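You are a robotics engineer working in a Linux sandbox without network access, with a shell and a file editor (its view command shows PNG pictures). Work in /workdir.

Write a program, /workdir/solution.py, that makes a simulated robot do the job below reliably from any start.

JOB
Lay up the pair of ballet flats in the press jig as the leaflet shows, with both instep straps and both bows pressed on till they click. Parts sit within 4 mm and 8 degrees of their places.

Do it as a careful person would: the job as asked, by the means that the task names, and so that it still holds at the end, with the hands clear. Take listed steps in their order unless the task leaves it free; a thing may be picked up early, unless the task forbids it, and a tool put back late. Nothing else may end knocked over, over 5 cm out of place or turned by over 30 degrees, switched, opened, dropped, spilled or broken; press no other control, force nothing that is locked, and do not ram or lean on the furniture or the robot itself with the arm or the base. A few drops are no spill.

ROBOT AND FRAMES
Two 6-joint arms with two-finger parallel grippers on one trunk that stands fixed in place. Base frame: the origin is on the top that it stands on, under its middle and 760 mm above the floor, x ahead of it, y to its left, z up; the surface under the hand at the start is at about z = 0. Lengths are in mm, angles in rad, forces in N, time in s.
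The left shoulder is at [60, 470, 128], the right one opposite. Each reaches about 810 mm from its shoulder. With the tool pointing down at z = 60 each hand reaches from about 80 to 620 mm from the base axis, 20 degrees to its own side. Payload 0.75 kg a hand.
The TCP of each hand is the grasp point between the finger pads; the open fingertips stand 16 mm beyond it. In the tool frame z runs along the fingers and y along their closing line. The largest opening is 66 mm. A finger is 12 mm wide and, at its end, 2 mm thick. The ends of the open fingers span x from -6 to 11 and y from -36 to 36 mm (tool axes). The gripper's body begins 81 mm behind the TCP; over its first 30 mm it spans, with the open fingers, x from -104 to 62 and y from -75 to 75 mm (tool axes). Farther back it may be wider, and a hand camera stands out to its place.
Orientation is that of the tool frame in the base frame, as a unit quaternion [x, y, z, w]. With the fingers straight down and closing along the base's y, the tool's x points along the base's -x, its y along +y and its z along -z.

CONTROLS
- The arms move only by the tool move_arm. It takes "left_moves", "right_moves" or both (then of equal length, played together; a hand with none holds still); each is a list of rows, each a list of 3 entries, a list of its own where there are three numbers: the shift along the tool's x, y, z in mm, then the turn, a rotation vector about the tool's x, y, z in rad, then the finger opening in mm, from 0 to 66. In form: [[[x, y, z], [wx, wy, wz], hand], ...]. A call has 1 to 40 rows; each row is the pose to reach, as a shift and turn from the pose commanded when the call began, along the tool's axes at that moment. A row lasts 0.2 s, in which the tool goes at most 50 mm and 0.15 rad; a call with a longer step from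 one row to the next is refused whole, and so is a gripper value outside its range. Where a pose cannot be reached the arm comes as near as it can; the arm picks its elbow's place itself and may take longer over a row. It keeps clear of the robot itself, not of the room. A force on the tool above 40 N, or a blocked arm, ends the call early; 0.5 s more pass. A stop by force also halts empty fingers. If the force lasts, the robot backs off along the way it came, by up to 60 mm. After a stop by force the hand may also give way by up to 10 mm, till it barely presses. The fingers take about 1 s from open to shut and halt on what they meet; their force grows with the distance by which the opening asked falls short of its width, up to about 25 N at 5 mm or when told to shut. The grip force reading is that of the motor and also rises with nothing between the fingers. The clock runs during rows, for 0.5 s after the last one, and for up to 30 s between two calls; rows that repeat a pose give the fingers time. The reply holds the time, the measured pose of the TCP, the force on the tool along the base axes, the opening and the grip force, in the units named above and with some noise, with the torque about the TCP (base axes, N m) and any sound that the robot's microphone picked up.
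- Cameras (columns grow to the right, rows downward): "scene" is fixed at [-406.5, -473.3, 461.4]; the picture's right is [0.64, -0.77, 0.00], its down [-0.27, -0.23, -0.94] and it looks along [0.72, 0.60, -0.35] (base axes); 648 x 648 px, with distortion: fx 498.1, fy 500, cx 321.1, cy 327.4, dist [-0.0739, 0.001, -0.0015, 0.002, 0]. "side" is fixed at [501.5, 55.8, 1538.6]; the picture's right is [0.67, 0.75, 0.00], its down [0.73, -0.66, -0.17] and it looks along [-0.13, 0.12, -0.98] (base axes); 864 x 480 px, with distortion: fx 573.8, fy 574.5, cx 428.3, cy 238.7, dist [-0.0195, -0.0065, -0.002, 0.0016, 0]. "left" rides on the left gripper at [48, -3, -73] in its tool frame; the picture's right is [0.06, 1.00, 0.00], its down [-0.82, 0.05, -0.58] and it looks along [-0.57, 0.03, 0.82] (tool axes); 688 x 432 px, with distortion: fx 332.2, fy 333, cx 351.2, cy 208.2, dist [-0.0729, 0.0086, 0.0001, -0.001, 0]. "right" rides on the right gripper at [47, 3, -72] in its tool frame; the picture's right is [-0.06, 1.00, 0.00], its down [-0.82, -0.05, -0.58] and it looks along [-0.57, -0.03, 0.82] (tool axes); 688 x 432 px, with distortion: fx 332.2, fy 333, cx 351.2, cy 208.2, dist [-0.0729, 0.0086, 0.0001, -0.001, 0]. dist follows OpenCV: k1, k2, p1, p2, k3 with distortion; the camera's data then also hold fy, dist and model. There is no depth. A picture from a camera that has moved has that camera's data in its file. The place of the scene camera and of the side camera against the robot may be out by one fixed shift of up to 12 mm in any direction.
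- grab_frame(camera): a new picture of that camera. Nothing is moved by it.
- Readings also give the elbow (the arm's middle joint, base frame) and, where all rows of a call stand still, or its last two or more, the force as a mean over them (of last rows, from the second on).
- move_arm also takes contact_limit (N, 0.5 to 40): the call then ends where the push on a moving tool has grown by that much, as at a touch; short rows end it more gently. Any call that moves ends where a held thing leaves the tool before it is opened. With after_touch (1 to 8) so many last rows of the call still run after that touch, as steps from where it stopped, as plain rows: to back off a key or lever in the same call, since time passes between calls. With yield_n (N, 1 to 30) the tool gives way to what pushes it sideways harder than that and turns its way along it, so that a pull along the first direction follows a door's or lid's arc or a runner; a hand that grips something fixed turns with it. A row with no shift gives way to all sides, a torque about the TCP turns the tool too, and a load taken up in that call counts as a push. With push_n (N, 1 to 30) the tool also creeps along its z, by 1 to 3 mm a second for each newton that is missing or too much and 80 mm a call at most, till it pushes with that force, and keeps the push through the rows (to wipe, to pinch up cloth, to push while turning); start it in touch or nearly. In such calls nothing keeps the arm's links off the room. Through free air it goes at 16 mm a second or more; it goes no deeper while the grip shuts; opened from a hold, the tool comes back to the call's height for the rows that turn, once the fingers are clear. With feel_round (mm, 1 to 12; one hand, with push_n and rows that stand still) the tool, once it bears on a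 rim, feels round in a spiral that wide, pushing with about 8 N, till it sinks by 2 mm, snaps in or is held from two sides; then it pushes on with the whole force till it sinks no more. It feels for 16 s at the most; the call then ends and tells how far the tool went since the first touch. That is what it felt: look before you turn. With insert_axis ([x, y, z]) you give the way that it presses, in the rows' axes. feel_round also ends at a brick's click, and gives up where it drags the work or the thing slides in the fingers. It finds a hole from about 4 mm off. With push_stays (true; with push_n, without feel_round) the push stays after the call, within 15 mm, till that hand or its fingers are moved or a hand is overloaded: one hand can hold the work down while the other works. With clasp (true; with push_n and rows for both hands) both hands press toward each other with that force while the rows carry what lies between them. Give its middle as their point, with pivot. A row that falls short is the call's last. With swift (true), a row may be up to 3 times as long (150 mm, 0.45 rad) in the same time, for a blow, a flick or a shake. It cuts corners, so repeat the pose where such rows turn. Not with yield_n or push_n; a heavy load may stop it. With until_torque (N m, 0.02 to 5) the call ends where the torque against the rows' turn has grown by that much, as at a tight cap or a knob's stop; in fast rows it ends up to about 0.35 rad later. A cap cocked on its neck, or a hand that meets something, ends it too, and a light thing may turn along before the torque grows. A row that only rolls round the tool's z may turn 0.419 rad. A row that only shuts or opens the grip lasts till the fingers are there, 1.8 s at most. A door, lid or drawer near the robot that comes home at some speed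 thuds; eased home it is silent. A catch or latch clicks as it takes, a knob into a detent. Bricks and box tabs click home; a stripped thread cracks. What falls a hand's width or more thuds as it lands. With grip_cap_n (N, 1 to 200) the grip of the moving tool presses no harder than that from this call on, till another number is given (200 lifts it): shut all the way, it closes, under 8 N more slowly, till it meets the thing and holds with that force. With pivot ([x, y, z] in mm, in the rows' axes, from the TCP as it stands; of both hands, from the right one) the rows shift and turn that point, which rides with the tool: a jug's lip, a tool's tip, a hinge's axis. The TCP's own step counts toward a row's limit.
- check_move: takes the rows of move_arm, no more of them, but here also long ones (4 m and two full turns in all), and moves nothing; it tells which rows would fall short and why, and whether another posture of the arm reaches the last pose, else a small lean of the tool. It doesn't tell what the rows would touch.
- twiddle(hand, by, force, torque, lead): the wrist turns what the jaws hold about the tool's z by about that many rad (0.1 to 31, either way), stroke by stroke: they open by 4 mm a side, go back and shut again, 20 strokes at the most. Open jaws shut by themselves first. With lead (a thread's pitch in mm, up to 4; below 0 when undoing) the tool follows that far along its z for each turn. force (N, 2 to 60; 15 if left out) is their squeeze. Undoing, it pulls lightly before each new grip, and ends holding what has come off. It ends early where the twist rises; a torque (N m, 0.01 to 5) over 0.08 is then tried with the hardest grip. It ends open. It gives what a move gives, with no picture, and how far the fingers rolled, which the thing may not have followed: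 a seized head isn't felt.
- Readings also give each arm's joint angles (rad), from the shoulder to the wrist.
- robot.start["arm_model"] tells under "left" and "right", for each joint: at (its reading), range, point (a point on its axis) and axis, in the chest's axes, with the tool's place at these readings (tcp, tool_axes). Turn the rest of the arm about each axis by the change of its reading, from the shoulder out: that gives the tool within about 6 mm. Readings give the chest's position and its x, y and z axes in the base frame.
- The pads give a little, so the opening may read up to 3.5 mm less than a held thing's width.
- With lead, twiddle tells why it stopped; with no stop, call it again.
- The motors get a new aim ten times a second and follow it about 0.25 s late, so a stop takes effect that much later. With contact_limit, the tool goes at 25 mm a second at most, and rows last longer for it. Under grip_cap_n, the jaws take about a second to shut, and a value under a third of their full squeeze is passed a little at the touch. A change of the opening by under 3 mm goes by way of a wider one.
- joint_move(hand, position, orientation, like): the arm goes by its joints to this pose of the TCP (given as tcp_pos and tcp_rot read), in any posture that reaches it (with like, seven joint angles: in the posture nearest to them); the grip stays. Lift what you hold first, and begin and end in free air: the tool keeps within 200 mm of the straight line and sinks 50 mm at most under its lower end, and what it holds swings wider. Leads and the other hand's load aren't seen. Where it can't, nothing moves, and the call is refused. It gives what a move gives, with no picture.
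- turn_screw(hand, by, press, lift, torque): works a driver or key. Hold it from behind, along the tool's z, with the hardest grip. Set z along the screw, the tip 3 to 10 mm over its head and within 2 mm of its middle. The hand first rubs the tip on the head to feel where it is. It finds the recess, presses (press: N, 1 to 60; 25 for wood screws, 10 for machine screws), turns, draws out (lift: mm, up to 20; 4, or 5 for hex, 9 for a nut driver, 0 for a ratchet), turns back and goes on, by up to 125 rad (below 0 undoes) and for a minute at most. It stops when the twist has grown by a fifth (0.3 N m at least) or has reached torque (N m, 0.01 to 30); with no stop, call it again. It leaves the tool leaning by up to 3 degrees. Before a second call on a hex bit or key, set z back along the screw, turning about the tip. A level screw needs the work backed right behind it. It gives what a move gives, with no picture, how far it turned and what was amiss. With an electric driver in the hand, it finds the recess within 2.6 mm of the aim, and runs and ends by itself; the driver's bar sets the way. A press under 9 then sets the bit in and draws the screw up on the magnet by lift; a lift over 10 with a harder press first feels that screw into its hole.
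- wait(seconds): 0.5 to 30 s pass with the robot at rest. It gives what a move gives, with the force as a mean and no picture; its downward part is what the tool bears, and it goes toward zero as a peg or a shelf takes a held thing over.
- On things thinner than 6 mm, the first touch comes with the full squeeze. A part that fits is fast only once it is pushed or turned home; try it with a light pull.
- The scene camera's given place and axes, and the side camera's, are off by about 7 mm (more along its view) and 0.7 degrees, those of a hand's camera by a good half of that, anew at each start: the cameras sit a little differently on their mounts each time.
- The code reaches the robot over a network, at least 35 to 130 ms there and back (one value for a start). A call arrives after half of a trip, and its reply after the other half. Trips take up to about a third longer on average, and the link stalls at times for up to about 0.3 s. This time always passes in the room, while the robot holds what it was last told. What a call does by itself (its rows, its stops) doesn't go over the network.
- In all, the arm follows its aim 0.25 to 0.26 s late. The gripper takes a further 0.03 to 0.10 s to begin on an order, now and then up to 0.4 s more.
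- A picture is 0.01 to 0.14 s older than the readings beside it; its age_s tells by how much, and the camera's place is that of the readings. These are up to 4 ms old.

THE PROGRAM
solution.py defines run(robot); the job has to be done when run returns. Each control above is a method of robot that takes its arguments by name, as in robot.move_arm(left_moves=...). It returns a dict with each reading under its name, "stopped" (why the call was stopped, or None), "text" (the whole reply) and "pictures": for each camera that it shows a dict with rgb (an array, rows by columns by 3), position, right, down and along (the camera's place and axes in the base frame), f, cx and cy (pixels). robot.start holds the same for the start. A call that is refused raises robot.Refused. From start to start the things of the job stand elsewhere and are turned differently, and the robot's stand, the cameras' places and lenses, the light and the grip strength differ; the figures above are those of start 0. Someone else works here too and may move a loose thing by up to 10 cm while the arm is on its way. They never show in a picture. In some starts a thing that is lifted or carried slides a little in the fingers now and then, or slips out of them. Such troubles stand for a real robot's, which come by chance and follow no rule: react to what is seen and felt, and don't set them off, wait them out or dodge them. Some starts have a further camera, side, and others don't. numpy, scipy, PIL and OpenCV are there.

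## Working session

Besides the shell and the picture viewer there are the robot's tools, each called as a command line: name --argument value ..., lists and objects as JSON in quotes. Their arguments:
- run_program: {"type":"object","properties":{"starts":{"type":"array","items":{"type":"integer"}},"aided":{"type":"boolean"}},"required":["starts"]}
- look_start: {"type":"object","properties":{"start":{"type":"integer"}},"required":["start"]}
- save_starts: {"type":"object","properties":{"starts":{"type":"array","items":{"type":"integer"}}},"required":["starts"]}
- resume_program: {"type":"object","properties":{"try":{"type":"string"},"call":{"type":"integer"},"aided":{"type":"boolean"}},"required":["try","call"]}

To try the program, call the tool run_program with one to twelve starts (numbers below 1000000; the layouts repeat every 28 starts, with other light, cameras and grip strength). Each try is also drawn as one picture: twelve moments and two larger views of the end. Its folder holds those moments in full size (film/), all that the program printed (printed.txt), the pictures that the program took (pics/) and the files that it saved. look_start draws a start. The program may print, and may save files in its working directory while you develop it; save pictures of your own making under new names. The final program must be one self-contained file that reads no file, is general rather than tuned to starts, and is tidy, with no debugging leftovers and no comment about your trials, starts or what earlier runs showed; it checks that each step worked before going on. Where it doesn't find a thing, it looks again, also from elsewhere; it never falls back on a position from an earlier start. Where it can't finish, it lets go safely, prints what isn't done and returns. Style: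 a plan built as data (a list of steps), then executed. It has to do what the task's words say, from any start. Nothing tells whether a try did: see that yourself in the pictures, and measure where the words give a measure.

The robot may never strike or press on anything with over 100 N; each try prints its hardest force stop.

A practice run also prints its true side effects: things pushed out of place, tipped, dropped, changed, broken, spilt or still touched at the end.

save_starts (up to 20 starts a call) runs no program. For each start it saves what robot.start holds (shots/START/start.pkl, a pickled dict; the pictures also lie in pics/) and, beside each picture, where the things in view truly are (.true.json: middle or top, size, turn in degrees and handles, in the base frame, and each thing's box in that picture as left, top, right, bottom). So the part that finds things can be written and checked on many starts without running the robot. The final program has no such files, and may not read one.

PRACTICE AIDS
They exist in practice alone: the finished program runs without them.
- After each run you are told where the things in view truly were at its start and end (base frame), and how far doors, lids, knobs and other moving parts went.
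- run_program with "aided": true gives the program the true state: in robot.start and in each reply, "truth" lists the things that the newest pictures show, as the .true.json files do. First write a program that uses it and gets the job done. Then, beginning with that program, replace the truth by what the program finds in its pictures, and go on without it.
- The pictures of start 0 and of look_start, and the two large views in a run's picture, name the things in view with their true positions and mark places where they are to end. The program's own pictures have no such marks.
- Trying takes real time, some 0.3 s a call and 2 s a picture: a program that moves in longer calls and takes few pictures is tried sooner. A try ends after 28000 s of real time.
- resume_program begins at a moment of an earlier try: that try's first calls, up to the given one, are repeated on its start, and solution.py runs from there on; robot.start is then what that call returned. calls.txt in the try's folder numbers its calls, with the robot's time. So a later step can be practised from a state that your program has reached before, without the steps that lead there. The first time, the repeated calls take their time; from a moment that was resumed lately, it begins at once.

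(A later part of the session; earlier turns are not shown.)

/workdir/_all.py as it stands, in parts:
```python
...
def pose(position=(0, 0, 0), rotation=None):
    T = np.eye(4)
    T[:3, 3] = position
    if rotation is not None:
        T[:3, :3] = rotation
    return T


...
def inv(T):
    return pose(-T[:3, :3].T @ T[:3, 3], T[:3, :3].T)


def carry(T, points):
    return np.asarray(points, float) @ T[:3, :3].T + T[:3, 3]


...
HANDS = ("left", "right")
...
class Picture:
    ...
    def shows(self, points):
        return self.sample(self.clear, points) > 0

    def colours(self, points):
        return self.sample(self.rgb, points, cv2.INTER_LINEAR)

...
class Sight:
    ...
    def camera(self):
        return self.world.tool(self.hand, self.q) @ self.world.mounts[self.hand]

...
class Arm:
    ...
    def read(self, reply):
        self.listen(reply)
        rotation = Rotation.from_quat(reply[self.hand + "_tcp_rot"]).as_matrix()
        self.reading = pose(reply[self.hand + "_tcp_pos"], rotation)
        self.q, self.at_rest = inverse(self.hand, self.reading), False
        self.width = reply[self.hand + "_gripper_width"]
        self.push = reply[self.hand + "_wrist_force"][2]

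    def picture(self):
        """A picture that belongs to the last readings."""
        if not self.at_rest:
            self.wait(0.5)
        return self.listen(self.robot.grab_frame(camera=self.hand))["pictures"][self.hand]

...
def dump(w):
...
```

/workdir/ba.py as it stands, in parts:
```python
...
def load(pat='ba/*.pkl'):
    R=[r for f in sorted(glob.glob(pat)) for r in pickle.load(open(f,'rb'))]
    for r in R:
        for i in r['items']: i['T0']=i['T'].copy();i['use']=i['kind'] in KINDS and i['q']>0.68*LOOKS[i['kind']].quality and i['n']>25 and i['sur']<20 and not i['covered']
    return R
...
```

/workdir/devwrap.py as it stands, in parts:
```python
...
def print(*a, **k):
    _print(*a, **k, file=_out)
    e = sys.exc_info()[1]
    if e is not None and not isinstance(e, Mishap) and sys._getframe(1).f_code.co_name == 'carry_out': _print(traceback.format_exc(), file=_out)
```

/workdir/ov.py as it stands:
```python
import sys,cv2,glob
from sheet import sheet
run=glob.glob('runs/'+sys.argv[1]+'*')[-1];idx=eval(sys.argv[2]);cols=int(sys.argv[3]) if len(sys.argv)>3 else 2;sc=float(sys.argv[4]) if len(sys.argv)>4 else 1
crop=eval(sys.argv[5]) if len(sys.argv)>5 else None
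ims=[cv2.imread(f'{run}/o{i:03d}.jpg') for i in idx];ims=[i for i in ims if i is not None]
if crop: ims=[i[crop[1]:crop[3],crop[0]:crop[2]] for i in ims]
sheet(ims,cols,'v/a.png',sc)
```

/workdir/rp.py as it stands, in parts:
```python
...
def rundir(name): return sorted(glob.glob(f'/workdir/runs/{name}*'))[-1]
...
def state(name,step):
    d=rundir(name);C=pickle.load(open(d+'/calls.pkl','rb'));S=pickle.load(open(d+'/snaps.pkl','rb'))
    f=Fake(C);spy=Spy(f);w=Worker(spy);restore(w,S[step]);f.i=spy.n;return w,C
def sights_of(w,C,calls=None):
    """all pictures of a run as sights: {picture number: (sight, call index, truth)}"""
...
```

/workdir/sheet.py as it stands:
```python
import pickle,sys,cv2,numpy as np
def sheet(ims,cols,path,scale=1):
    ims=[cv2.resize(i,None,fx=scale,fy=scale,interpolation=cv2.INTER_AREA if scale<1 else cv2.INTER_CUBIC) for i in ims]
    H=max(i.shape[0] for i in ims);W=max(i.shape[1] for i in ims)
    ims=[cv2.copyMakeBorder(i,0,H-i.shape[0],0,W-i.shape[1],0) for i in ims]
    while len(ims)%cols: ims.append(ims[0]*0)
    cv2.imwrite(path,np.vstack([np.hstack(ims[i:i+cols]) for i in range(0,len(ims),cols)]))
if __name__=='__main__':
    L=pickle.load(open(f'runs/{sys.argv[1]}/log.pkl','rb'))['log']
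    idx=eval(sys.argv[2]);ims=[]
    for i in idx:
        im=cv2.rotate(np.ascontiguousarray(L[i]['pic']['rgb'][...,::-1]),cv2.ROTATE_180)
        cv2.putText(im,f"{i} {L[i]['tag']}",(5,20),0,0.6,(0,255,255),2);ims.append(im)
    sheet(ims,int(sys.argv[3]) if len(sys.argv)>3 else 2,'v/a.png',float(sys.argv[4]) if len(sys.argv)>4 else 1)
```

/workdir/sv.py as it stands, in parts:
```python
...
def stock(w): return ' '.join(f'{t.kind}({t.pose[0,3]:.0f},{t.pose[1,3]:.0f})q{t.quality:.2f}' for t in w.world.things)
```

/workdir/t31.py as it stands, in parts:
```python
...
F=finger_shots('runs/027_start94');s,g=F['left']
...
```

```bash
cd /workdir; for s in 84 85 86; do echo "=== $s"; grep -E "^STEP|DROP|SEARCH|RELAY|^lay|NOT DONE|!!|REFUSED|hold " runs/034_start$s/log.txt | cut -c1-175 | head -48; done
```

```text
=== 84
STEP survey: 0 call 0 real 0 cpu 0
STEP locate:jig 0 call 69 real 128 cpu 35
STEP locate:leaflet 0 call 69 real 128 cpu 35
STEP heel 1 call 69 real 128 cpu 35
   RELAY heel+1 top(0, 180) [546.1 504.    3.7] yaw -140 lean 0 q0.99
     hold left cost 31.3 [-7.0, 0.0, -0.5, 3.7, 0.0, 45.6, 12.0] lean 42
   SEARCH heel 4 views cpu 10: heel+1 top() [444.2 484.1   8.6] yaw -77 lean 0 q0.95 TRUE [450.0, 481.0, 7.0] 103.0 tilt 180
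     hold left cost 0.0 [7.0, 0.0, 1.8, 5.5, 0.0, 45.6, 12.0] lean 0
lay left heel: the heel lies upside down
   RELAY heel+1 top(0, 180) [444.2 484.2   8.6] yaw 103 lean 0 q0.95
     hold left cost 32.7 [-7.0, 0.0, -0.5, 3.7, 0.0, 45.6, 12.0] lean 42
   REFUSED 145 joint_move it found no way there; nothing moved
   SEARCH heel 4 views cpu 9: heel+1 top() [443.2 485.3   3.7] yaw -76 lean 0 q0.99 TRUE [449.0, 482.0, 7.0] -76.0 tilt 0
     hold left cost 1.7 [7.0, 0.0, 1.8, 5.5, 0.0, 45.6, 12.0] lean 16
STEP heel -1 call 210 real 271 cpu 59
   RELAY heel+1 top(0, 180) [ 317.5 -314.6    3.6] yaw 11 lean 0 q0.95
     hold right cost 29.7 [-7.0, 0.0, -0.4, 3.7, 0.0, 45.6, 12.0] lean 42
   SEARCH heel 4 views cpu 8: heel+1 top() [  43.8 -240.6    4.9] yaw -0 lean 0 q0.97 TRUE [45.0, -242.0, 7.0] 179.0 tilt 180
   RELAY heel+1 top() [  43.8 -240.6    4.9] yaw -0 lean 0 q0.97
     hold right cost 0.0 [7.0, 0.0, 1.8, 5.5, 0.0, 45.6, 12.0] lean 0
lay right heel: the heel lies upside down
   RELAY heel+1 top(0, 180) [  43.9 -240.7    5.1] yaw 180 lean 0 q0.97
     hold right cost 27.9 [-7.0, 0.0, -0.5, 3.7, 0.0, 45.6, 12.0] lean 42
   REFUSED 275 joint_move it found no way there; nothing moved
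   SEARCH heel 4 views cpu 11: heel+1 top() [ 288.9 -380.4    3.6] yaw 1 lean 0 q0.92 TRUE [290.0, -382.0, 7.0] 1.0 tilt 0
   RELAY heel+1 top() [ 288.9 -380.4    3.6] yaw 1 lean 0 q0.92
     hold right cost 0.0 [7.0, 0.0, 1.8, 5.5, 0.0, 45.6, 12.0] lean 0
     hold left cost 0.1 [7.0, 0.0, 1.8, 5.5, 0.0, 45.6, 12.0] lean 0
STEP sole 1 call 392 real 418 cpu 84
     hold left cost 0.0 [-25.0, 1.8, 2.6, 5.5, 0.0, 50.4, 12.0] lean 0
STEP sole -1 call 429 real 443 cpu 86
     hold left cost 0.4 [-25.0, 1.8, 2.6, 5.5, 0.0, 50.4, 12.0] lean 0
STEP shank 1 call 483 real 480 cpu 88
   RELAY shank+1 top(0, 180) [379.8 636.3  15.7] yaw -11 lean 0 q0.89
     hold left cost 28.4 [0.0, 0.0, -3.6, 0.6, 0.0, 11.4, 12.0] lean 42
   SEARCH shank 4 views cpu 4: shank+1 top() [285.3 418.5   2.4] yaw 77 lean 3 q0.81 TRUE [287.0, 417.0, 2.0] 76.0 tilt 180
     hold left cost 0.2 [0.0, 0.0, -1.0, 1.0, 0.0, 11.4, 12.0] lean 3
lay left shank: the shank lies upside down
   RELAY shank+1 top(0, 180) [285.8 420.1   5.5] yaw -104 lean 7 q0.81
     hold left cost 31.9 [0.0, 0.0, -3.6, 0.6, 0.0, 11.4, 12.0] lean 36
lay left shank: the fingers shut to 0 mm on the shank
   RELAY shank+1 top(0, 180) [285.8 423.3  11.9] yaw -104 lean 8 q0.81
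     hold left cost 31.8 [0.0, 0.0, -3.6, 0.6, 0.0, 11.4, 12.0] lean 49
   !! 555 joint_move ['stopped (left hand): the force on the tool passed its limit at 41 N (the readings are from after the stop); the commanded pose is now the measured one']
lay left shank: a move was stopped (stopped (left hand): the force on the tool passed its limit at 41 N (the readings are from after the stop); the commanded pose is now the m
   REFUSED 661 joint_move it found no way there; nothing moved
   REFUSED 665 joint_move it found no way there; nothing moved
   REFUSED 671 joint_move it found no way there; nothing moved
=== 85
STEP survey: 0 call 0 real 0 cpu 0
STEP locate:jig 0 call 69 real 132 cpu 35
STEP locate:leaflet 0 call 69 real 132 cpu 35
STEP heel 1 call 69 real 132 cpu 35
   RELAY heel+1 top(0, 180) [485.6 406.1   3.7] yaw -139 lean 0 q0.98
     hold left cost 27.9 [-7.0, 0.0, -0.5, 3.7, 0.0, 45.6, 12.0] lean 42
   SEARCH heel 4 views cpu 9: heel+1 top() [ 88.7 240.5   5. ] yaw -1 lean 0 q0.93 TRUE [91.0, 241.0, 7.0] 179.0 tilt 180
     hold left cost 0.0 [7.0, 0.0, 1.8, 5.5, 0.0, 45.6, 12.0] lean 0
lay left heel: the heel lies upside down
   RELAY heel+1 top(0, 180) [ 88.5 241.2   5.3] yaw 179 lean 0 q0.93
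     hold left cost 27.9 [-7.0, 0.0, -0.5, 3.7, 0.0, 45.6, 12.0] lean 42
lay left heel: the fingers do not get down round the heel
   RELAY heel+1 top(0, 180) [ 87.4 241.2   6.8] yaw 179 lean 2 q0.93
     hold left cost 32.9 [-7.0, 0.0, -0.5, 3.7, 0.0, 45.6, 12.0] lean 44
   REFUSED 147 joint_move it found no way there; nothing moved
   SEARCH heel 4 views cpu 10: heel+1 top() [ 44.3 239.6   3.5] yaw 0 lean 0 q0.94 TRUE [48.0, 239.0, 7.0] 0.0 tilt 0
     hold left cost 0.0 [7.0, 0.0, 1.8, 5.5, 0.0, 45.6, 12.0] lean 0
STEP heel -1 call 229 real 292 cpu 61
   RELAY heel+1 top(0, 180) [ 142.4 -143.6    3.6] yaw -105 lean 0 q0.95
     hold right cost 27.9 [-7.0, 0.0, -0.3, 3.7, 0.0, 45.6, 12.0] lean 42
   SEARCH heel 4 views cpu 9: heel+1 top() [ 266.4 -600.3    9.6] yaw -0 lean 15 q0.97 TRUE [276.0, -596.0, 7.0] 180.0 tilt 165
     hold right cost 1.6 [7.0, 0.0, 1.9, 5.5, 0.0, 45.6, 12.0] lean 15
lay right heel: the heel lies upside down
   RELAY heel+1 top(0, 180) [ 266.4 -600.     9.8] yaw 180 lean 15 q0.97
     hold right cost 29.2 [-7.0, 0.0, 0.9, 3.7, 0.0, 45.6, 12.0] lean 44
lay right heel: the right hand touches something
   RELAY heel+1 top(0, 180) [ 266.5 -599.8    9.9] yaw 179 lean 15 q0.97
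     hold right cost 34.8 [-7.0, 0.0, 0.8, 3.7, 0.0, 45.6, 12.0] lean 51
lay right heel: the right hand touches something
   SEARCH heel 37 views cpu 21: TRUE [276.0, -596.0, 7.0] 180.0 tilt 165
lay right heel: no heel is to be seen
   SEARCH heel 4 views cpu 10: heel+1 top() [ 264.8 -601.6    9.5] yaw -1 lean 15 q0.98 TRUE [276.0, -596.0, 7.0] 180.0 tilt 165
     hold right cost 9.5 [7.0, 0.0, 2.0, 5.5, 0.0, 45.6, 12.0] lean 22
lay right heel: the heel lies upside down
   RELAY heel+1 top(0, 180) [ 264.8 -601.5    9.5] yaw 179 lean 15 q0.98
     hold right cost 38.7 [-7.0, 0.0, 1.4, 3.7, 0.0, 45.6, 12.0] lean 44
lay right heel: the right hand touches something
   RELAY heel+1 top(0, 180) [ 264.9 -601.4    9.6] yaw 180 lean 15 q0.98
     hold right cost 43.4 [-7.0, 0.0, 1.4, 3.7, 0.0, 45.6, 12.0] lean 44
   !! 439 joint_move ['stopped (right hand): the force on the tool passed its limit at 50 N (the readings are from after the stop); the commanded pose is now the measured one'
lay right heel: a move was stopped (stopped (right hand): the force on the tool passed its limit at 50 N (the readings are from after the stop); the commanded pose is now the 
   SEARCH heel 7 views cpu 13: heel+1 top() [ 264.4 -601.7    9.3] yaw -1 lean 15 q0.94 TRUE [276.0, -596.0, 7.0] 180.0 tilt 165
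   RELAY heel+1 top() [ 264.4 -601.7    9.3] yaw -1 lean 15 q0.94
     hold right cost 0.8 [0.0, 0.0, 1.0, 5.5, 1.6, 49.6, 12.0] lean 15
lay right heel: the heel lies upside down
STEP withdraw: 0 call 468 real 511 cpu 121
NOT DONE lay right heel; lay left sole; lay right sole; lay left shank; lay right shank
=== 86
STEP survey: 0 call 0 real 0 cpu 0
STEP locate:jig 0 call 69 real 132 cpu 32
STEP locate:leaflet 0 call 69 real 132 cpu 32
STEP heel 1 call 69 real 132 cpu 32
   RELAY heel+1 top(0, 180) [315.6 533.4   3.7] yaw -48 lean 0 q0.94
     hold left cost 27.9 [-7.0, 0.0, -0.5, 3.7, 0.0, 45.6, 12.0] lean 42
   SEARCH heel 4 views cpu 9: heel+1 top() [268.7 597.8   4.7] yaw 1 lean 0 q0.93 TRUE [275.0, 597.0, 7.0] 181.0 tilt 180
     hold left cost 0.0 [7.0, 0.0, 1.8, 5.5, 0.0, 45.6, 12.0] lean 0
lay left heel: the heel lies upside down
   RELAY heel+1 top(0, 180) [268.9 597.5   4.9] yaw -179 lean 0 q0.93
     hold left cost 27.9 [-7.0, 0.0, -0.5, 3.7, 0.0, 45.6, 12.0] lean 42
lay left heel: the heel is not where it was
   SEARCH heel 4 views cpu 9: heel+1 top() [265.6 506.    7.7] yaw -5 lean 16 q0.97 TRUE [273.0, 506.0, 7.0] 175.0 tilt 165
     hold left cost 3.7 [7.0, 0.0, 4.6, 5.5, 0.0, 45.6, 12.0] lean 16
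lay left heel: the heel lies upside down
   RELAY heel+1 top(0, 180) [265.9 505.8   8. ] yaw 175 lean 16 q0.97
     hold left cost 31.2 [-7.0, 0.0, 3.4, 3.7, 0.0, 45.6, 12.0] lean 44
   REFUSED 162 joint_move it found no way there; nothing moved
   SEARCH heel 4 views cpu 8: heel+1 top() [256.8 592.3   3.4] yaw -10 lean 0 q0.94 TRUE [263.0, 593.0, 7.0] -9.0 tilt 0
     hold left cost 3.0 [7.0, 0.0, 1.8, 5.5, 0.0, 45.6, 12.0] lean 0
STEP heel -1 call 227 real 304 cpu 64
   RELAY heel+1 top(0, 180) [ 378.2 -186.6    3.8] yaw 3 lean 0 q0.95
     hold right cost 28.9 [-7.0, 0.0, -0.5, 3.7, 0.0, 45.6, 12.0] lean 42
   REFUSED 242 joint_move it found no way there; nothing moved
   SEARCH heel 4 views cpu 8: heel+1 top() [ 260.5 -586.4   10. ] yaw 36 lean 15 q0.97 TRUE [274.0, -586.0, 7.0] 217.0 tilt 165
     hold right cost 2.5 [7.0, 0.0, 1.8, 5.5, 0.0, 45.6, 12.0] lean 17
lay right heel: the heel lies upside down
   RELAY heel+1 top(0, 180) [ 259.9 -586.1    9.8] yaw -144 lean 15 q0.97
     hold right cost 29.3 [-7.0, 0.0, 1.0, 3.7, 0.0, 45.6, 12.0] lean 44
   SEARCH heel 4 views cpu 10: heel+1 top() [ 263.2 -588.7    3.9] yaw 39 lean 0 q0.98 TRUE [280.0, -588.0, 7.0] 39.0 tilt 0
     hold right cost 0.0 [7.0, 0.0, 1.8, 5.5, 0.0, 45.6, 12.0] lean 0
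STEP sole 1 call 369 real 418 cpu 87
     hold left cost 0.0 [-25.0, 1.8, 2.6, 5.5, 0.0, 50.4, 12.0] lean 0
STEP sole -1 call 408 real 443 cpu 88
     hold right cost 0.0 [-25.0, 1.8, 2.6, 5.5, 0.0, 50.4, 12.0] lean 0
STEP shank 1 call 449 real 471 cpu 89
   RELAY shank+1 top(0, 180) [355.  405.2  15.1] yaw 176 lean 0 q0.92
     hold left cost 29.2 [0.0, 0.0, -3.6, 0.6, 0.0, 11.4, 12.0] lean 42
   REFUSED 463 joint_move it found no way there; nothing moved
   SEARCH shank 4 views cpu 2: shank+1 top() [272.6 599.4   4.3] yaw -1 lean 13 q0.79 TRUE [278.0, 600.0, 2.0] 180.0 tilt 180
     hold left cost 1.8 [0.0, 0.0, -0.9, 1.0, 0.0, 11.4, 12.0] lean 14
lay left shank: the shank lies upside down
   RELAY shank+1 top(0, 180) [268.6 598.4   6.1] yaw 179 lean 15 q0.79
     hold left cost 33.2 [0.0, 0.0, -2.8, 0.6, 0.0, 11.4, 12.0] lean 43
lay left shank: the fingers shut to 0 mm on the shank
   RELAY shank+1 top(0, 180) [270.1 598.2  11.7] yaw 180 lean 14 q0.79
     hold left cost 39.0 [0.0, 0.0, -3.6, 0.6, 0.0, 11.4, 12.0] lean 44
lay left shank: the fingers shut to 0 mm on the shank
```

```bash
cd /workdir; for s in 84 86 87 88 89; do echo "=== $s"; awk '/^STEP shank 1/{f=1} f' runs/034_start$s/log.txt | grep -E "^STEP|DROP|SEARCH|RELAY|^lay|NOT DONE|!!" | sed -e 's/(the readings.*//' -e 's/^lay \(left\|right\) shank//' -e 's/shank+1 top//' | cut -c1-135 | head -40; done
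```

```text
=== 84
STEP shank 1 call 483 real 480 cpu 88
   RELAY (0, 180) [379.8 636.3  15.7] yaw -11 lean 0 q0.89
   SEARCH shank 4 views cpu 4: () [285.3 418.5   2.4] yaw 77 lean 3 q0.81 TRUE [287.0, 417.0, 2.0] 76.0 tilt 180
: the shank lies upside down
   RELAY (0, 180) [285.8 420.1   5.5] yaw -104 lean 7 q0.81
: the fingers shut to 0 mm on the shank
   RELAY (0, 180) [285.8 423.3  11.9] yaw -104 lean 8 q0.81
   !! 555 joint_move ['stopped (left hand): the force on the tool passed its limit at 41 N 
: a move was stopped (stopped (left hand): the force on the tool passed its limit at 41 N 
   SEARCH shank 104 views cpu 84: () [431.  -15.9  -3. ] yaw -100 lean 6 q0.00 TRUE [240.0, -230.0, 17.0] 0.0 tilt 0
   RELAY () [431.  -15.9  -3. ] yaw -100 lean 6 q0.00
: the shank cannot be fetched from where it lies
   RELAY () [431.  -15.9  -3. ] yaw -100 lean 6 q0.00
: the shank cannot be fetched from where it lies
   RELAY () [431.  -15.9  -3. ] yaw -100 lean 6 q0.00
: the shank cannot be fetched from where it lies
   SEARCH shank 205 views cpu 221: () [409.1 101.4   5.6] yaw -0 lean 14 q0.68 TRUE [287.0, 417.0, 2.0] 76.0 tilt 180
   RELAY () [409.1 101.4   5.6] yaw -0 lean 14 q0.68
: the shank lies upside down
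   RELAY (0, 180) [409.1  98.8   4.7] yaw 180 lean 15 q0.68
: the shank is not where it was
   SEARCH shank 121 views cpu 131: () [287.4 420.5   0.9] yaw 76 lean 0 q0.80 TRUE [287.0, 417.0, 2.0] 76.0 tilt 180
STEP check:sole 1 call 2155 real 2238 cpu 538
STEP check:sole -1 call 2161 real 2244 cpu 539
STEP shank 1 call 2167 real 2248 cpu 539
: the shank lies upside down
   RELAY (0, 180) [287.5 421.2   2.5] yaw -104 lean 0 q0.80
STEP withdraw: 0 call 2223 real 2289 cpu 542
NOT DONE lay left shank; lay right shank
=== 86
STEP shank 1 call 449 real 471 cpu 89
   RELAY (0, 180) [355.  405.2  15.1] yaw 176 lean 0 q0.92
   SEARCH shank 4 views cpu 2: () [272.6 599.4   4.3] yaw -1 lean 13 q0.79 TRUE [278.0, 600.0, 2.0] 180.0 tilt 180
: the shank lies upside down
   RELAY (0, 180) [268.6 598.4   6.1] yaw 179 lean 15 q0.79
: the fingers shut to 0 mm on the shank
   RELAY (0, 180) [270.1 598.2  11.7] yaw 180 lean 14 q0.79
: the fingers shut to 0 mm on the shank
   SEARCH shank 39 views cpu 40: () [623.2 242.8   5.3] yaw 97 lean 51 q0.95 TRUE [278.0, 600.0, 2.0] 180.0 tilt 180
   RELAY () [623.2 242.8   5.3] yaw 97 lean 51 q0.95
: the shank cannot be fetched from where it lies
   RELAY () [623.2 242.8   5.3] yaw 97 lean 51 q0.95
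: the shank cannot be fetched from where it lies
   RELAY () [623.2 242.8   5.3] yaw 97 lean 51 q0.95
: the shank cannot be fetched from where it lies
   SEARCH shank 154 views cpu 160: () [ 527.5 -164.     3.7] yaw -177 lean 46 q0.85 TRUE [226.0, -476.0, 17.0] -2.0 tilt 0
   RELAY () [ 527.5 -164.     3.7] yaw -177 lean 46 q0.85
: the shank cannot be fetched from where it lies
   RELAY () [ 527.5 -164.     3.7] yaw -177 lean 46 q0.85
: the shank cannot be fetched from where it lies
   RELAY () [ 527.5 -164.     3.7] yaw -177 lean 46 q0.85
: the shank cannot be fetched from where it lies
   SEARCH shank 63 views cpu 60: () [619.8 248.4   6.8] yaw 99 lean 41 q0.00 TRUE [278.0, 600.0, 2.0] 180.0 tilt 180
   RELAY () [619.8 248.4   6.8] yaw 99 lean 41 q0.00
: the shank cannot be fetched from where it lies
   RELAY () [619.8 248.4   6.8] yaw 99 lean 41 q0.00
: the shank cannot be fetched from where it lies
STEP withdraw: 0 call 1519 real 1525 cpu 356
NOT DONE lay left shank; lay right shank
=== 87
STEP shank 1 call 435 real 442 cpu 78
   RELAY (0, 180) [392.4 660.2  15.3] yaw -4 lean 0 q0.88
   SEARCH shank 4 views cpu 3: () [ 50.1 239.8   0.8] yaw 180 lean 0 q0.81 TRUE [47.0, 241.0, 2.0] 1.0 tilt 180
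: the shank lies upside down
   RELAY (0, 180) [ 50.  240.    0.8] yaw -0 lean 0 q0.81
: the fingers do not get down round the shank
   RELAY (0, 180) [ 50.3 240.4   1.3] yaw -1 lean 0 q0.81
   SEARCH shank 4 views cpu 3: () [ 87.6 240.   -0.1] yaw -179 lean 4 q0.83 TRUE [86.0, 241.0, 2.0] 1.0 tilt 0
STEP shank -1 call 595 real 554 cpu 93
   RELAY (0, 180) [ 229.6 -231.5   15.4] yaw 178 lean 1 q0.96
   SEARCH shank 127 views cpu 109: () [474.6  16.2   7.8] yaw 174 lean 50 q0.88 TRUE [301.0, 251.0, 23.0] 0.0 tilt 0
   RELAY () [474.6  16.2   7.8] yaw 174 lean 50 q0.88
: the shank cannot be fetched from where it lies
   RELAY () [474.6  16.2   7.8] yaw 174 lean 50 q0.88
: the shank cannot be fetched from where it lies
   RELAY () [474.6  16.2   7.8] yaw 174 lean 50 q0.88
: the shank cannot be fetched from where it lies
   SEARCH shank 229 views cpu 220: () [ 361.3 -259.5    1.9] yaw -2 lean 4 q0.64 TRUE [51.0, -238.0, 2.0] 180.0 tilt 180
   RELAY () [ 361.3 -259.5    1.9] yaw -2 lean 4 q0.64
: the fingers shut to 0 mm on the shank
   RELAY () [ 361.8 -260.1    0.8] yaw -1 lean 6 q0.64
: the shank is not where it was
   SEARCH shank 24 views cpu 23: () [591.7   8.8   2.8] yaw -7 lean 58 q0.94 TRUE [301.0, 251.0, 23.0] 0.0 tilt 0
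   RELAY () [591.7   8.8   2.8] yaw -7 lean 58 q0.94
: the shank cannot be fetched from where it lies
   RELAY () [591.7   8.8   2.8] yaw -7 lean 58 q0.94
: the shank cannot be fetched from where it lies
   RELAY () [591.7   8.8   2.8] yaw -7 lean 58 q0.94
: the shank cannot be fetched from where it lies
   SEARCH shank 189 views cpu 190: () [  462.5 -1025.4     5.6] yaw 88 lean 39 q0.92 TRUE [51.0, -238.0, 2.0] 180.0 tilt 180
   RELAY () [  462.5 -1025.4     5.6] yaw 88 lean 39 q0.92
: the shank cannot be fetched from where it lies
   RELAY () [  462.5 -1025.4     5.6] yaw 88 lean 39 q0.92
: the shank cannot be fetched from where it lies
   RELAY () [  462.5 -1025.4     5.6] yaw 88 lean 39 q0.92
: the shank cannot be fetched from where it lies
STEP withdraw: 0 call 2728 real 2764 cpu 643
NOT DONE lay right shank
=== 88
STEP shank 1 call 481 real 482 cpu 88
   RELAY (0, 180) [367.7 428.6  15.5] yaw 180 lean 0 q0.95
   SEARCH shank 4 views cpu 3: () [153.9 259.8   0.6] yaw 0 lean 0 q0.76 TRUE [145.0, 261.0, 2.0] 180.0 tilt 180
: the shank lies upside down
   RELAY (0, 180) [153.7 260.    0.7] yaw -180 lean 0 q0.76
: the shank does not show in the fingers
   SEARCH shank 220 views cpu 205: () [ 94.  237.2   0.5] yaw -180 lean 0 q0.73 TRUE [85.0, 240.0, 2.0] 1.0 tilt 180
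: the shank is not where it was
   SEARCH shank 4 views cpu 4: () [ 94.6 237.6   1.7] yaw 180 lean 1 q0.86 TRUE [85.0, 240.0, 2.0] 1.0 tilt 180
: the shank lies upside down
   RELAY (0, 180) [ 94.7 237.6   1.9] yaw -0 lean 1 q0.86
   SEARCH shank 4 views cpu 3: () [ 52.3 242.1  -1.5] yaw -179 lean 6 q0.88 TRUE [42.0, 243.0, 2.0] 1.0 tilt 0
   RELAY () [ 52.3 242.1  -1.5] yaw -179 lean 6 q0.88
STEP shank -1 call 1494 real 1440 cpu 312
   RELAY (0, 180) [ 246.1 -450.5   15.6] yaw 178 lean 0 q0.93
   SEARCH shank 145 views cpu 149: () [318.8 -33.9  10.9] yaw -0 lean 43 q0.00 TRUE [300.0, 51.0, 23.0] 1.0 tilt 0
   RELAY () [318.8 -33.9  10.9] yaw -0 lean 43 q0.00
: the shank is not where it was
   SEARCH shank 73 views cpu 75: () [ 494.4 -950.9   18.7] yaw 87 lean 47 q0.85 TRUE [145.0, -259.0, 2.0] 180.0 tilt 180
STEP check:sole 1 call 2319 real 2342 cpu 540
STEP check:sole -1 call 2326 real 2348 cpu 541
STEP check:shank 1 call 2333 real 2353 cpu 541
STEP shank -1 call 2340 real 2359 cpu 542
   RELAY () [ 494.4 -950.5   18.7] yaw 87 lean 47 q0.85
: the shank cannot be fetched from where it lies
   RELAY () [ 494.4 -950.5   18.7] yaw 87 lean 47 q0.85
: the shank cannot be fetched from where it lies
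   RELAY () [ 494.4 -950.5   18.7] yaw 87 lean 47 q0.85
: the shank cannot be fetched from where it lies
   SEARCH shank 14 views cpu 11: () [ 586.  -922.6    7.2] yaw -180 lean 43 q0.93 TRUE [145.0, -259.0, 2.0] 180.0 tilt 180
   RELAY () [ 586.  -922.6    7.2] yaw -180 lean 43 q0.93
: the shank cannot be fetched from where it lies
   RELAY () [ 586.  -922.6    7.2] yaw -180 lean 43 q0.93
: the shank cannot be fetched from where it lies
   RELAY () [ 586.  -922.6    7.2] yaw -180 lean 43 q0.93
: the shank cannot be fetched from where it lies
   SEARCH shank 4 views cpu 4: () [ 528.  -924.4    4.4] yaw 0 lean 52 q0.73 TRUE [145.0, -259.0, 2.0] 180.0 tilt 180
   RELAY () [ 528.  -924.4    4.4] yaw 0 lean 52 q0.73
: the shank cannot be fetched from where it lies
   RELAY () [ 528.  -924.4    4.4] yaw 0 lean 52 q0.73
=== 89
STEP shank 1 call 486 real 468 cpu 88
   RELAY (0, 180) [370.2 629.1  15.6] yaw 174 lean 0 q0.96
   SEARCH shank 4 views cpu 3: () [267.5  12.8   0.8] yaw 38 lean 0 q0.83 TRUE [268.0, 17.0, 2.0] 218.0 tilt 180
: the shank lies upside down
   RELAY (0, 180) [267.7  12.9   0.8] yaw -142 lean 0 q0.83
: the shank is not where it was
   SEARCH shank 4 views cpu 3: () [269.3  11.8  -0.9] yaw -142 lean 14 q0.82 TRUE [268.0, 17.0, 2.0] 218.0 tilt 180
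   RELAY () [269.3  11.8  -0.9] yaw -142 lean 14 q0.82
: the shank lies upside down
   RELAY (0, 180) [269.2  12.   -0.6] yaw 38 lean 14 q0.82
: the fingers shut to 0 mm on the shank
   RELAY (0, 180) [269.4  14.1   4.2] yaw 38 lean 14 q0.82
: the fingers shut to 0 mm on the shank
   SEARCH shank 24 views cpu 19: () [267.6  20.2   0.9] yaw -146 lean 0 q0.80 TRUE [265.0, 21.0, 2.0] 214.0 tilt 180
   RELAY () [267.6  20.2   0.9] yaw -146 lean 0 q0.80
: the shank lies upside down
   RELAY (0, 180) [267.6  19.6   1. ] yaw 34 lean 0 q0.80
   SEARCH shank 4 views cpu 4: () [274.4  -1.9   0.5] yaw -3 lean 0 q0.93 TRUE [274.0, 0.0, 2.0] 177.0 tilt 0
STEP shank -1 call 789 real 716 cpu 136
   RELAY (0, 180) [ 249.5 -268.9   15.4] yaw -11 lean 0 q0.92
   SEARCH shank 4 views cpu 3: () [  53.  -240.1    1.1] yaw -180 lean 6 q0.70 TRUE [47.0, -239.0, 2.0] -1.0 tilt 180
   RELAY () [  53.  -240.1    1.1] yaw -180 lean 6 q0.70
: the shank is not where it was
   SEARCH shank 85 views cpu 80: () [ 532.3 -988.9   10.3] yaw 86 lean 48 q0.98 TRUE [47.0, -239.0, 2.0] -1.0 tilt 180
   RELAY () [ 532.3 -988.9   10.3] yaw 86 lean 48 q0.98
: the shank cannot be fetched from where it lies
   RELAY () [ 532.3 -988.9   10.3] yaw 86 lean 48 q0.98
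: the shank cannot be fetched from where it lies
   RELAY () [ 532.3 -988.9   10.3] yaw 86 lean 48 q0.98
: the shank cannot be fetched from where it lies
   SEARCH shank 224 views cpu 198: () [ 698.1 -260.     2.1] yaw 88 lean 45 q0.76 TRUE [300.0, 252.0, 23.0] 180.0 tilt 0
   RELAY () [ 698.1 -260.     2.1] yaw 88 lean 45 q0.76
: the shank cannot be fetched from where it lies
   RELAY () [ 698.1 -260.     2.1] yaw 88 lean 45 q0.76
: the shank cannot be fetched from where it lies
   RELAY () [ 698.1 -260.     2.1] yaw 88 lean 45 q0.76
: the shank cannot be fetched from where it lies
   SEARCH shank 7 views cpu 7: () [601.1   2.6   3.4] yaw 178 lean 51 q0.93 TRUE [300.0, 252.0, 23.0] 180.0 tilt 0
   RELAY () [601.1   2.6   3.4] yaw 178 lean 51 q0.93
: the shank cannot be fetched from where it lies
```

View /workdir/runs/034_start84/film.png

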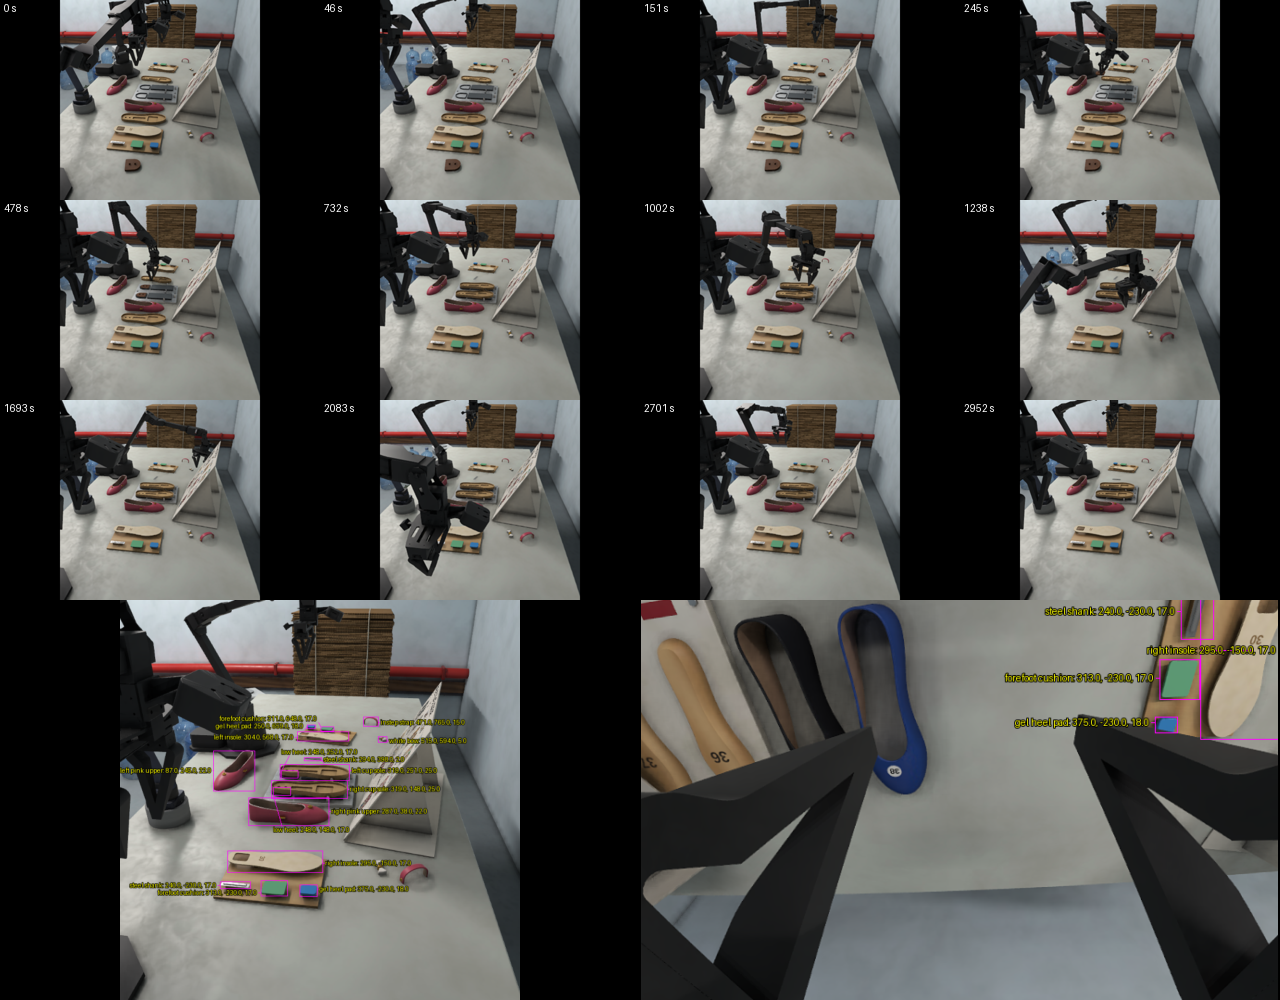

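```bash
cd /workdir; for s in 84 87 89; do grep -E "STOCK" runs/034_start$s/log.txt | tr ' ' '\n' | grep -E "leaflet|jig" | tr '\n' ' '; echo; grep -E "!!" runs/034_start$s/log.txt | cut -c1-150; grep -c REFUSED runs/034_start$s/log.txt; done; tail -5 runs/034_start84/printed.txt | cut -c1-400
```

```text
jig(319,203)q0.79 leaflet(456,162)q0.88 
   !! 555 joint_move ['stopped (left hand): the force on the tool passed its limit at 41 N (the readings are from after the stop); the commanded pose 
26
jig(324,198)q0.75 leaflet(465,236)q0.88 
26
jig(321,201)q0.78 leaflet(466,218)q0.80 
10
```

```bash
cd /workdir; ls runs/034_start84/film | head -20; cat > t46.py <<'E'
from rp import *
run=sys.argv[1]
C=pickle.load(open(rundir(run)+'/calls.pkl','rb'))
n=0;last=None
for i,e in enumerate(C['log']):
    nm,kw,r=e
    if isinstance(r,str): continue
    if nm=='grab_frame': n+=1; continue
    for h in HANDS:
        p=np.array(r[h+'_tcp_pos']);F=np.array(r[h+'_wrist_force'])
        if kw.get('hand')==h and (abs(p[1])>800 ): print(i+1,'pic',n,h,p.round(),F.round())
E
python3 t46.py 034_start84 | awk 'NR%3==0' | head -70
```

```text
00_0s.png
01_46s.png
02_151s.png
03_245s.png
04_478s.png
05_732s.png
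06_1002s.png
07_1238s.png
08_1693s.png
09_2083s.png
10_2701s.png
11_2952s.png
1292 pic 305 left [  10. 1043.   93.] [  1. -15.  -3.]
1481 pic 359 right [ 462. -856.   85.] [ 16. -14.   2.]
1490 pic 362 right [ 393. -802.  182.] [ 10. -10.   2.]
1514 pic 370 right [ 358. -964.   90.] [-9. 16. -2.]
1556 pic 384 right [  166. -1026.    89.] [-3. 14. -1.]
1577 pic 391 right [ 453. -889.   84.] [-12.  13.  -3.]
2000 pic 496 left [306. 863. 182.] [ 6. 12.  4.]
2033 pic 507 left [-103.  853.   96.] [ 4. -7. -1.]
```

```bash
cd /workdir; python3 ov.py 034_start84 "[357,358,359,360,361,362,363,364,368,369,370,371,383,384,390,391]" 4 0.55
```

```text
(no output)
```

View /workdir/v/a.png

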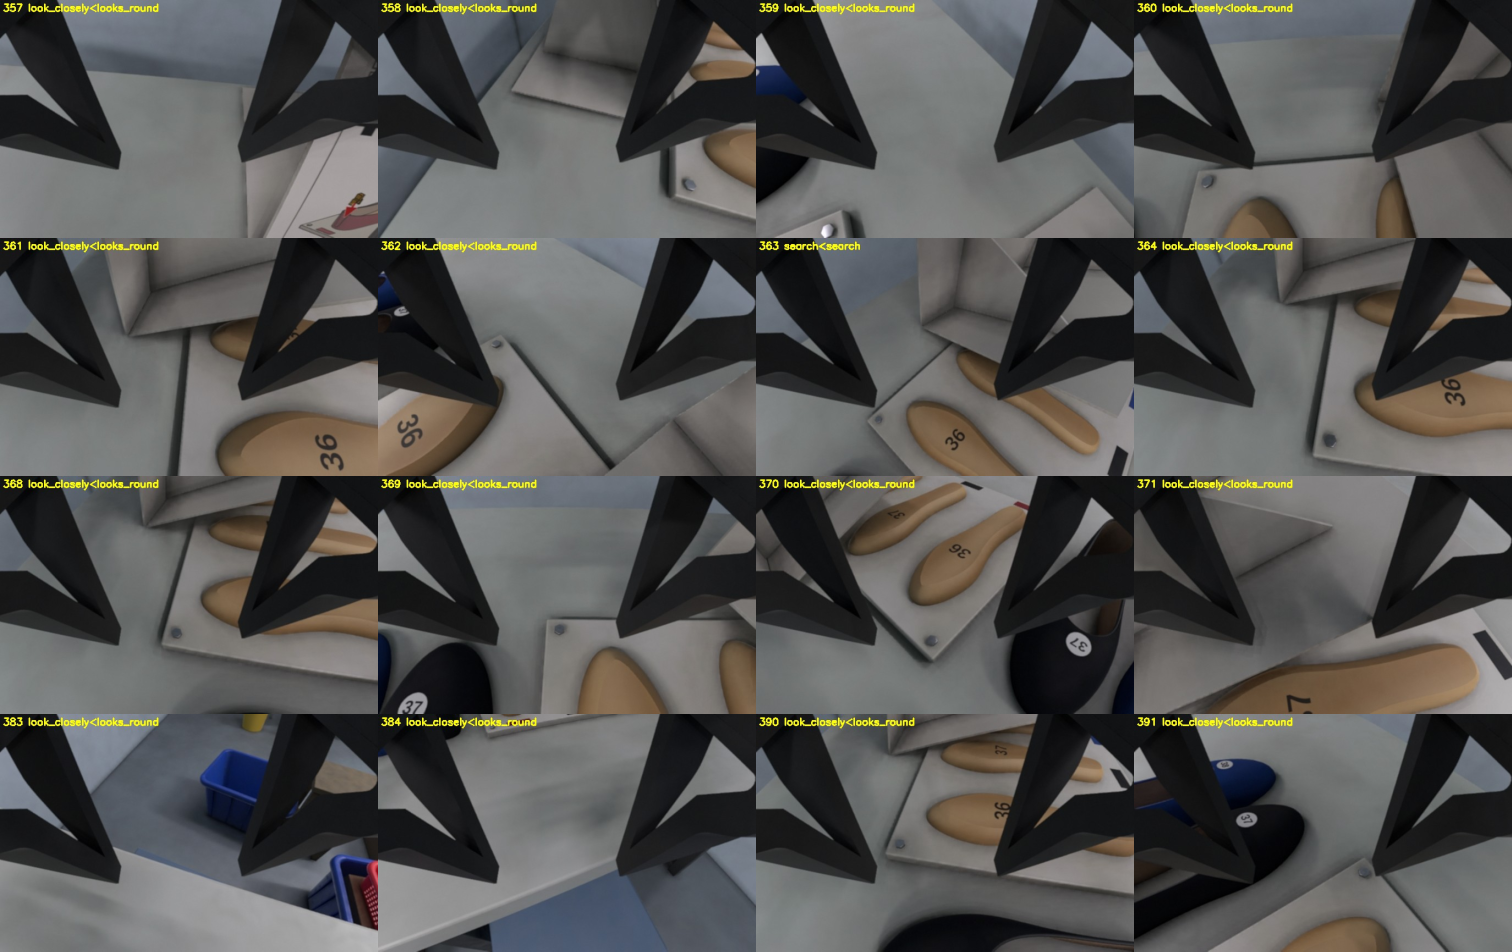

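```bash
cd /workdir; cat > t47.py <<'E'
from rp import *
import re
runs={}
for d in sorted(glob.glob('/workdir/runs/0[23]*')):
    if os.path.exists(d+'/calls.pkl') and os.path.exists(d+'/snaps.pkl') and os.path.exists(d+'/log.txt') and 'STOCK' in open(d+'/log.txt').read():
        runs[int(d.split('start')[1])%28]=os.path.basename(d)
print(len(runs),sorted(runs))
ims=[];stock={}
X,Y=np.meshgrid(np.arange(800,-200,-5.),np.arange(1100,-1200,-5.),indexing='ij')
P=np.dstack([X,Y,0*X])
for k,run in sorted(runs.items()):
    w,C=state(run,('heel',1))
    S=sights_of(w,C,[n for n in range(1,21) if n%10])
    best=np.zeros(X.shape);im=np.zeros(X.shape+(3,),np.uint8)
    for n,s in S.items():
        Q=carry(inv(s.camera),P);ok=s.picture.shows(Q)&(Q[...,2]>0)
        sc=ok*s.camera[2,3]/np.linalg.norm(Q,axis=2)
        c=np.clip(s.picture.colours(Q),0,255)[...,::-1]
        m=sc>best;im[m]=c[m];best=np.maximum(best,sc)
    for y in (-600,-700,-800): cv2.line(im,(int((1100-y)/5),0),(int((1100-y)/5),200),(0,255,255),1)
    cv2.putText(im,str(k),(3,15),0,.5,(0,255,255),1);ims.append(im)
    stock[k]=[(t.kind,t.pose.copy(),t.side) for t in w.world.things]
pickle.dump((ims,stock),open('maps.pkl','wb'))
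while len(ims)%4: ims.append(0*ims[0])
cv2.imwrite('v/a.png',np.vstack([np.hstack(ims[i:i+4]) for i in range(0,len(ims),4)]))
E
time python3 t47.py
```

```text
28 [0, 1, 2, 3, 4, 5, 6, 7, 8, 9, 10, 11, 12, 13, 14, 15, 16, 17, 18, 19, 20, 21, 22, 23, 24, 25, 26, 27]
real	0m16.481s
user	0m15.469s
sys	0m0.928s
```

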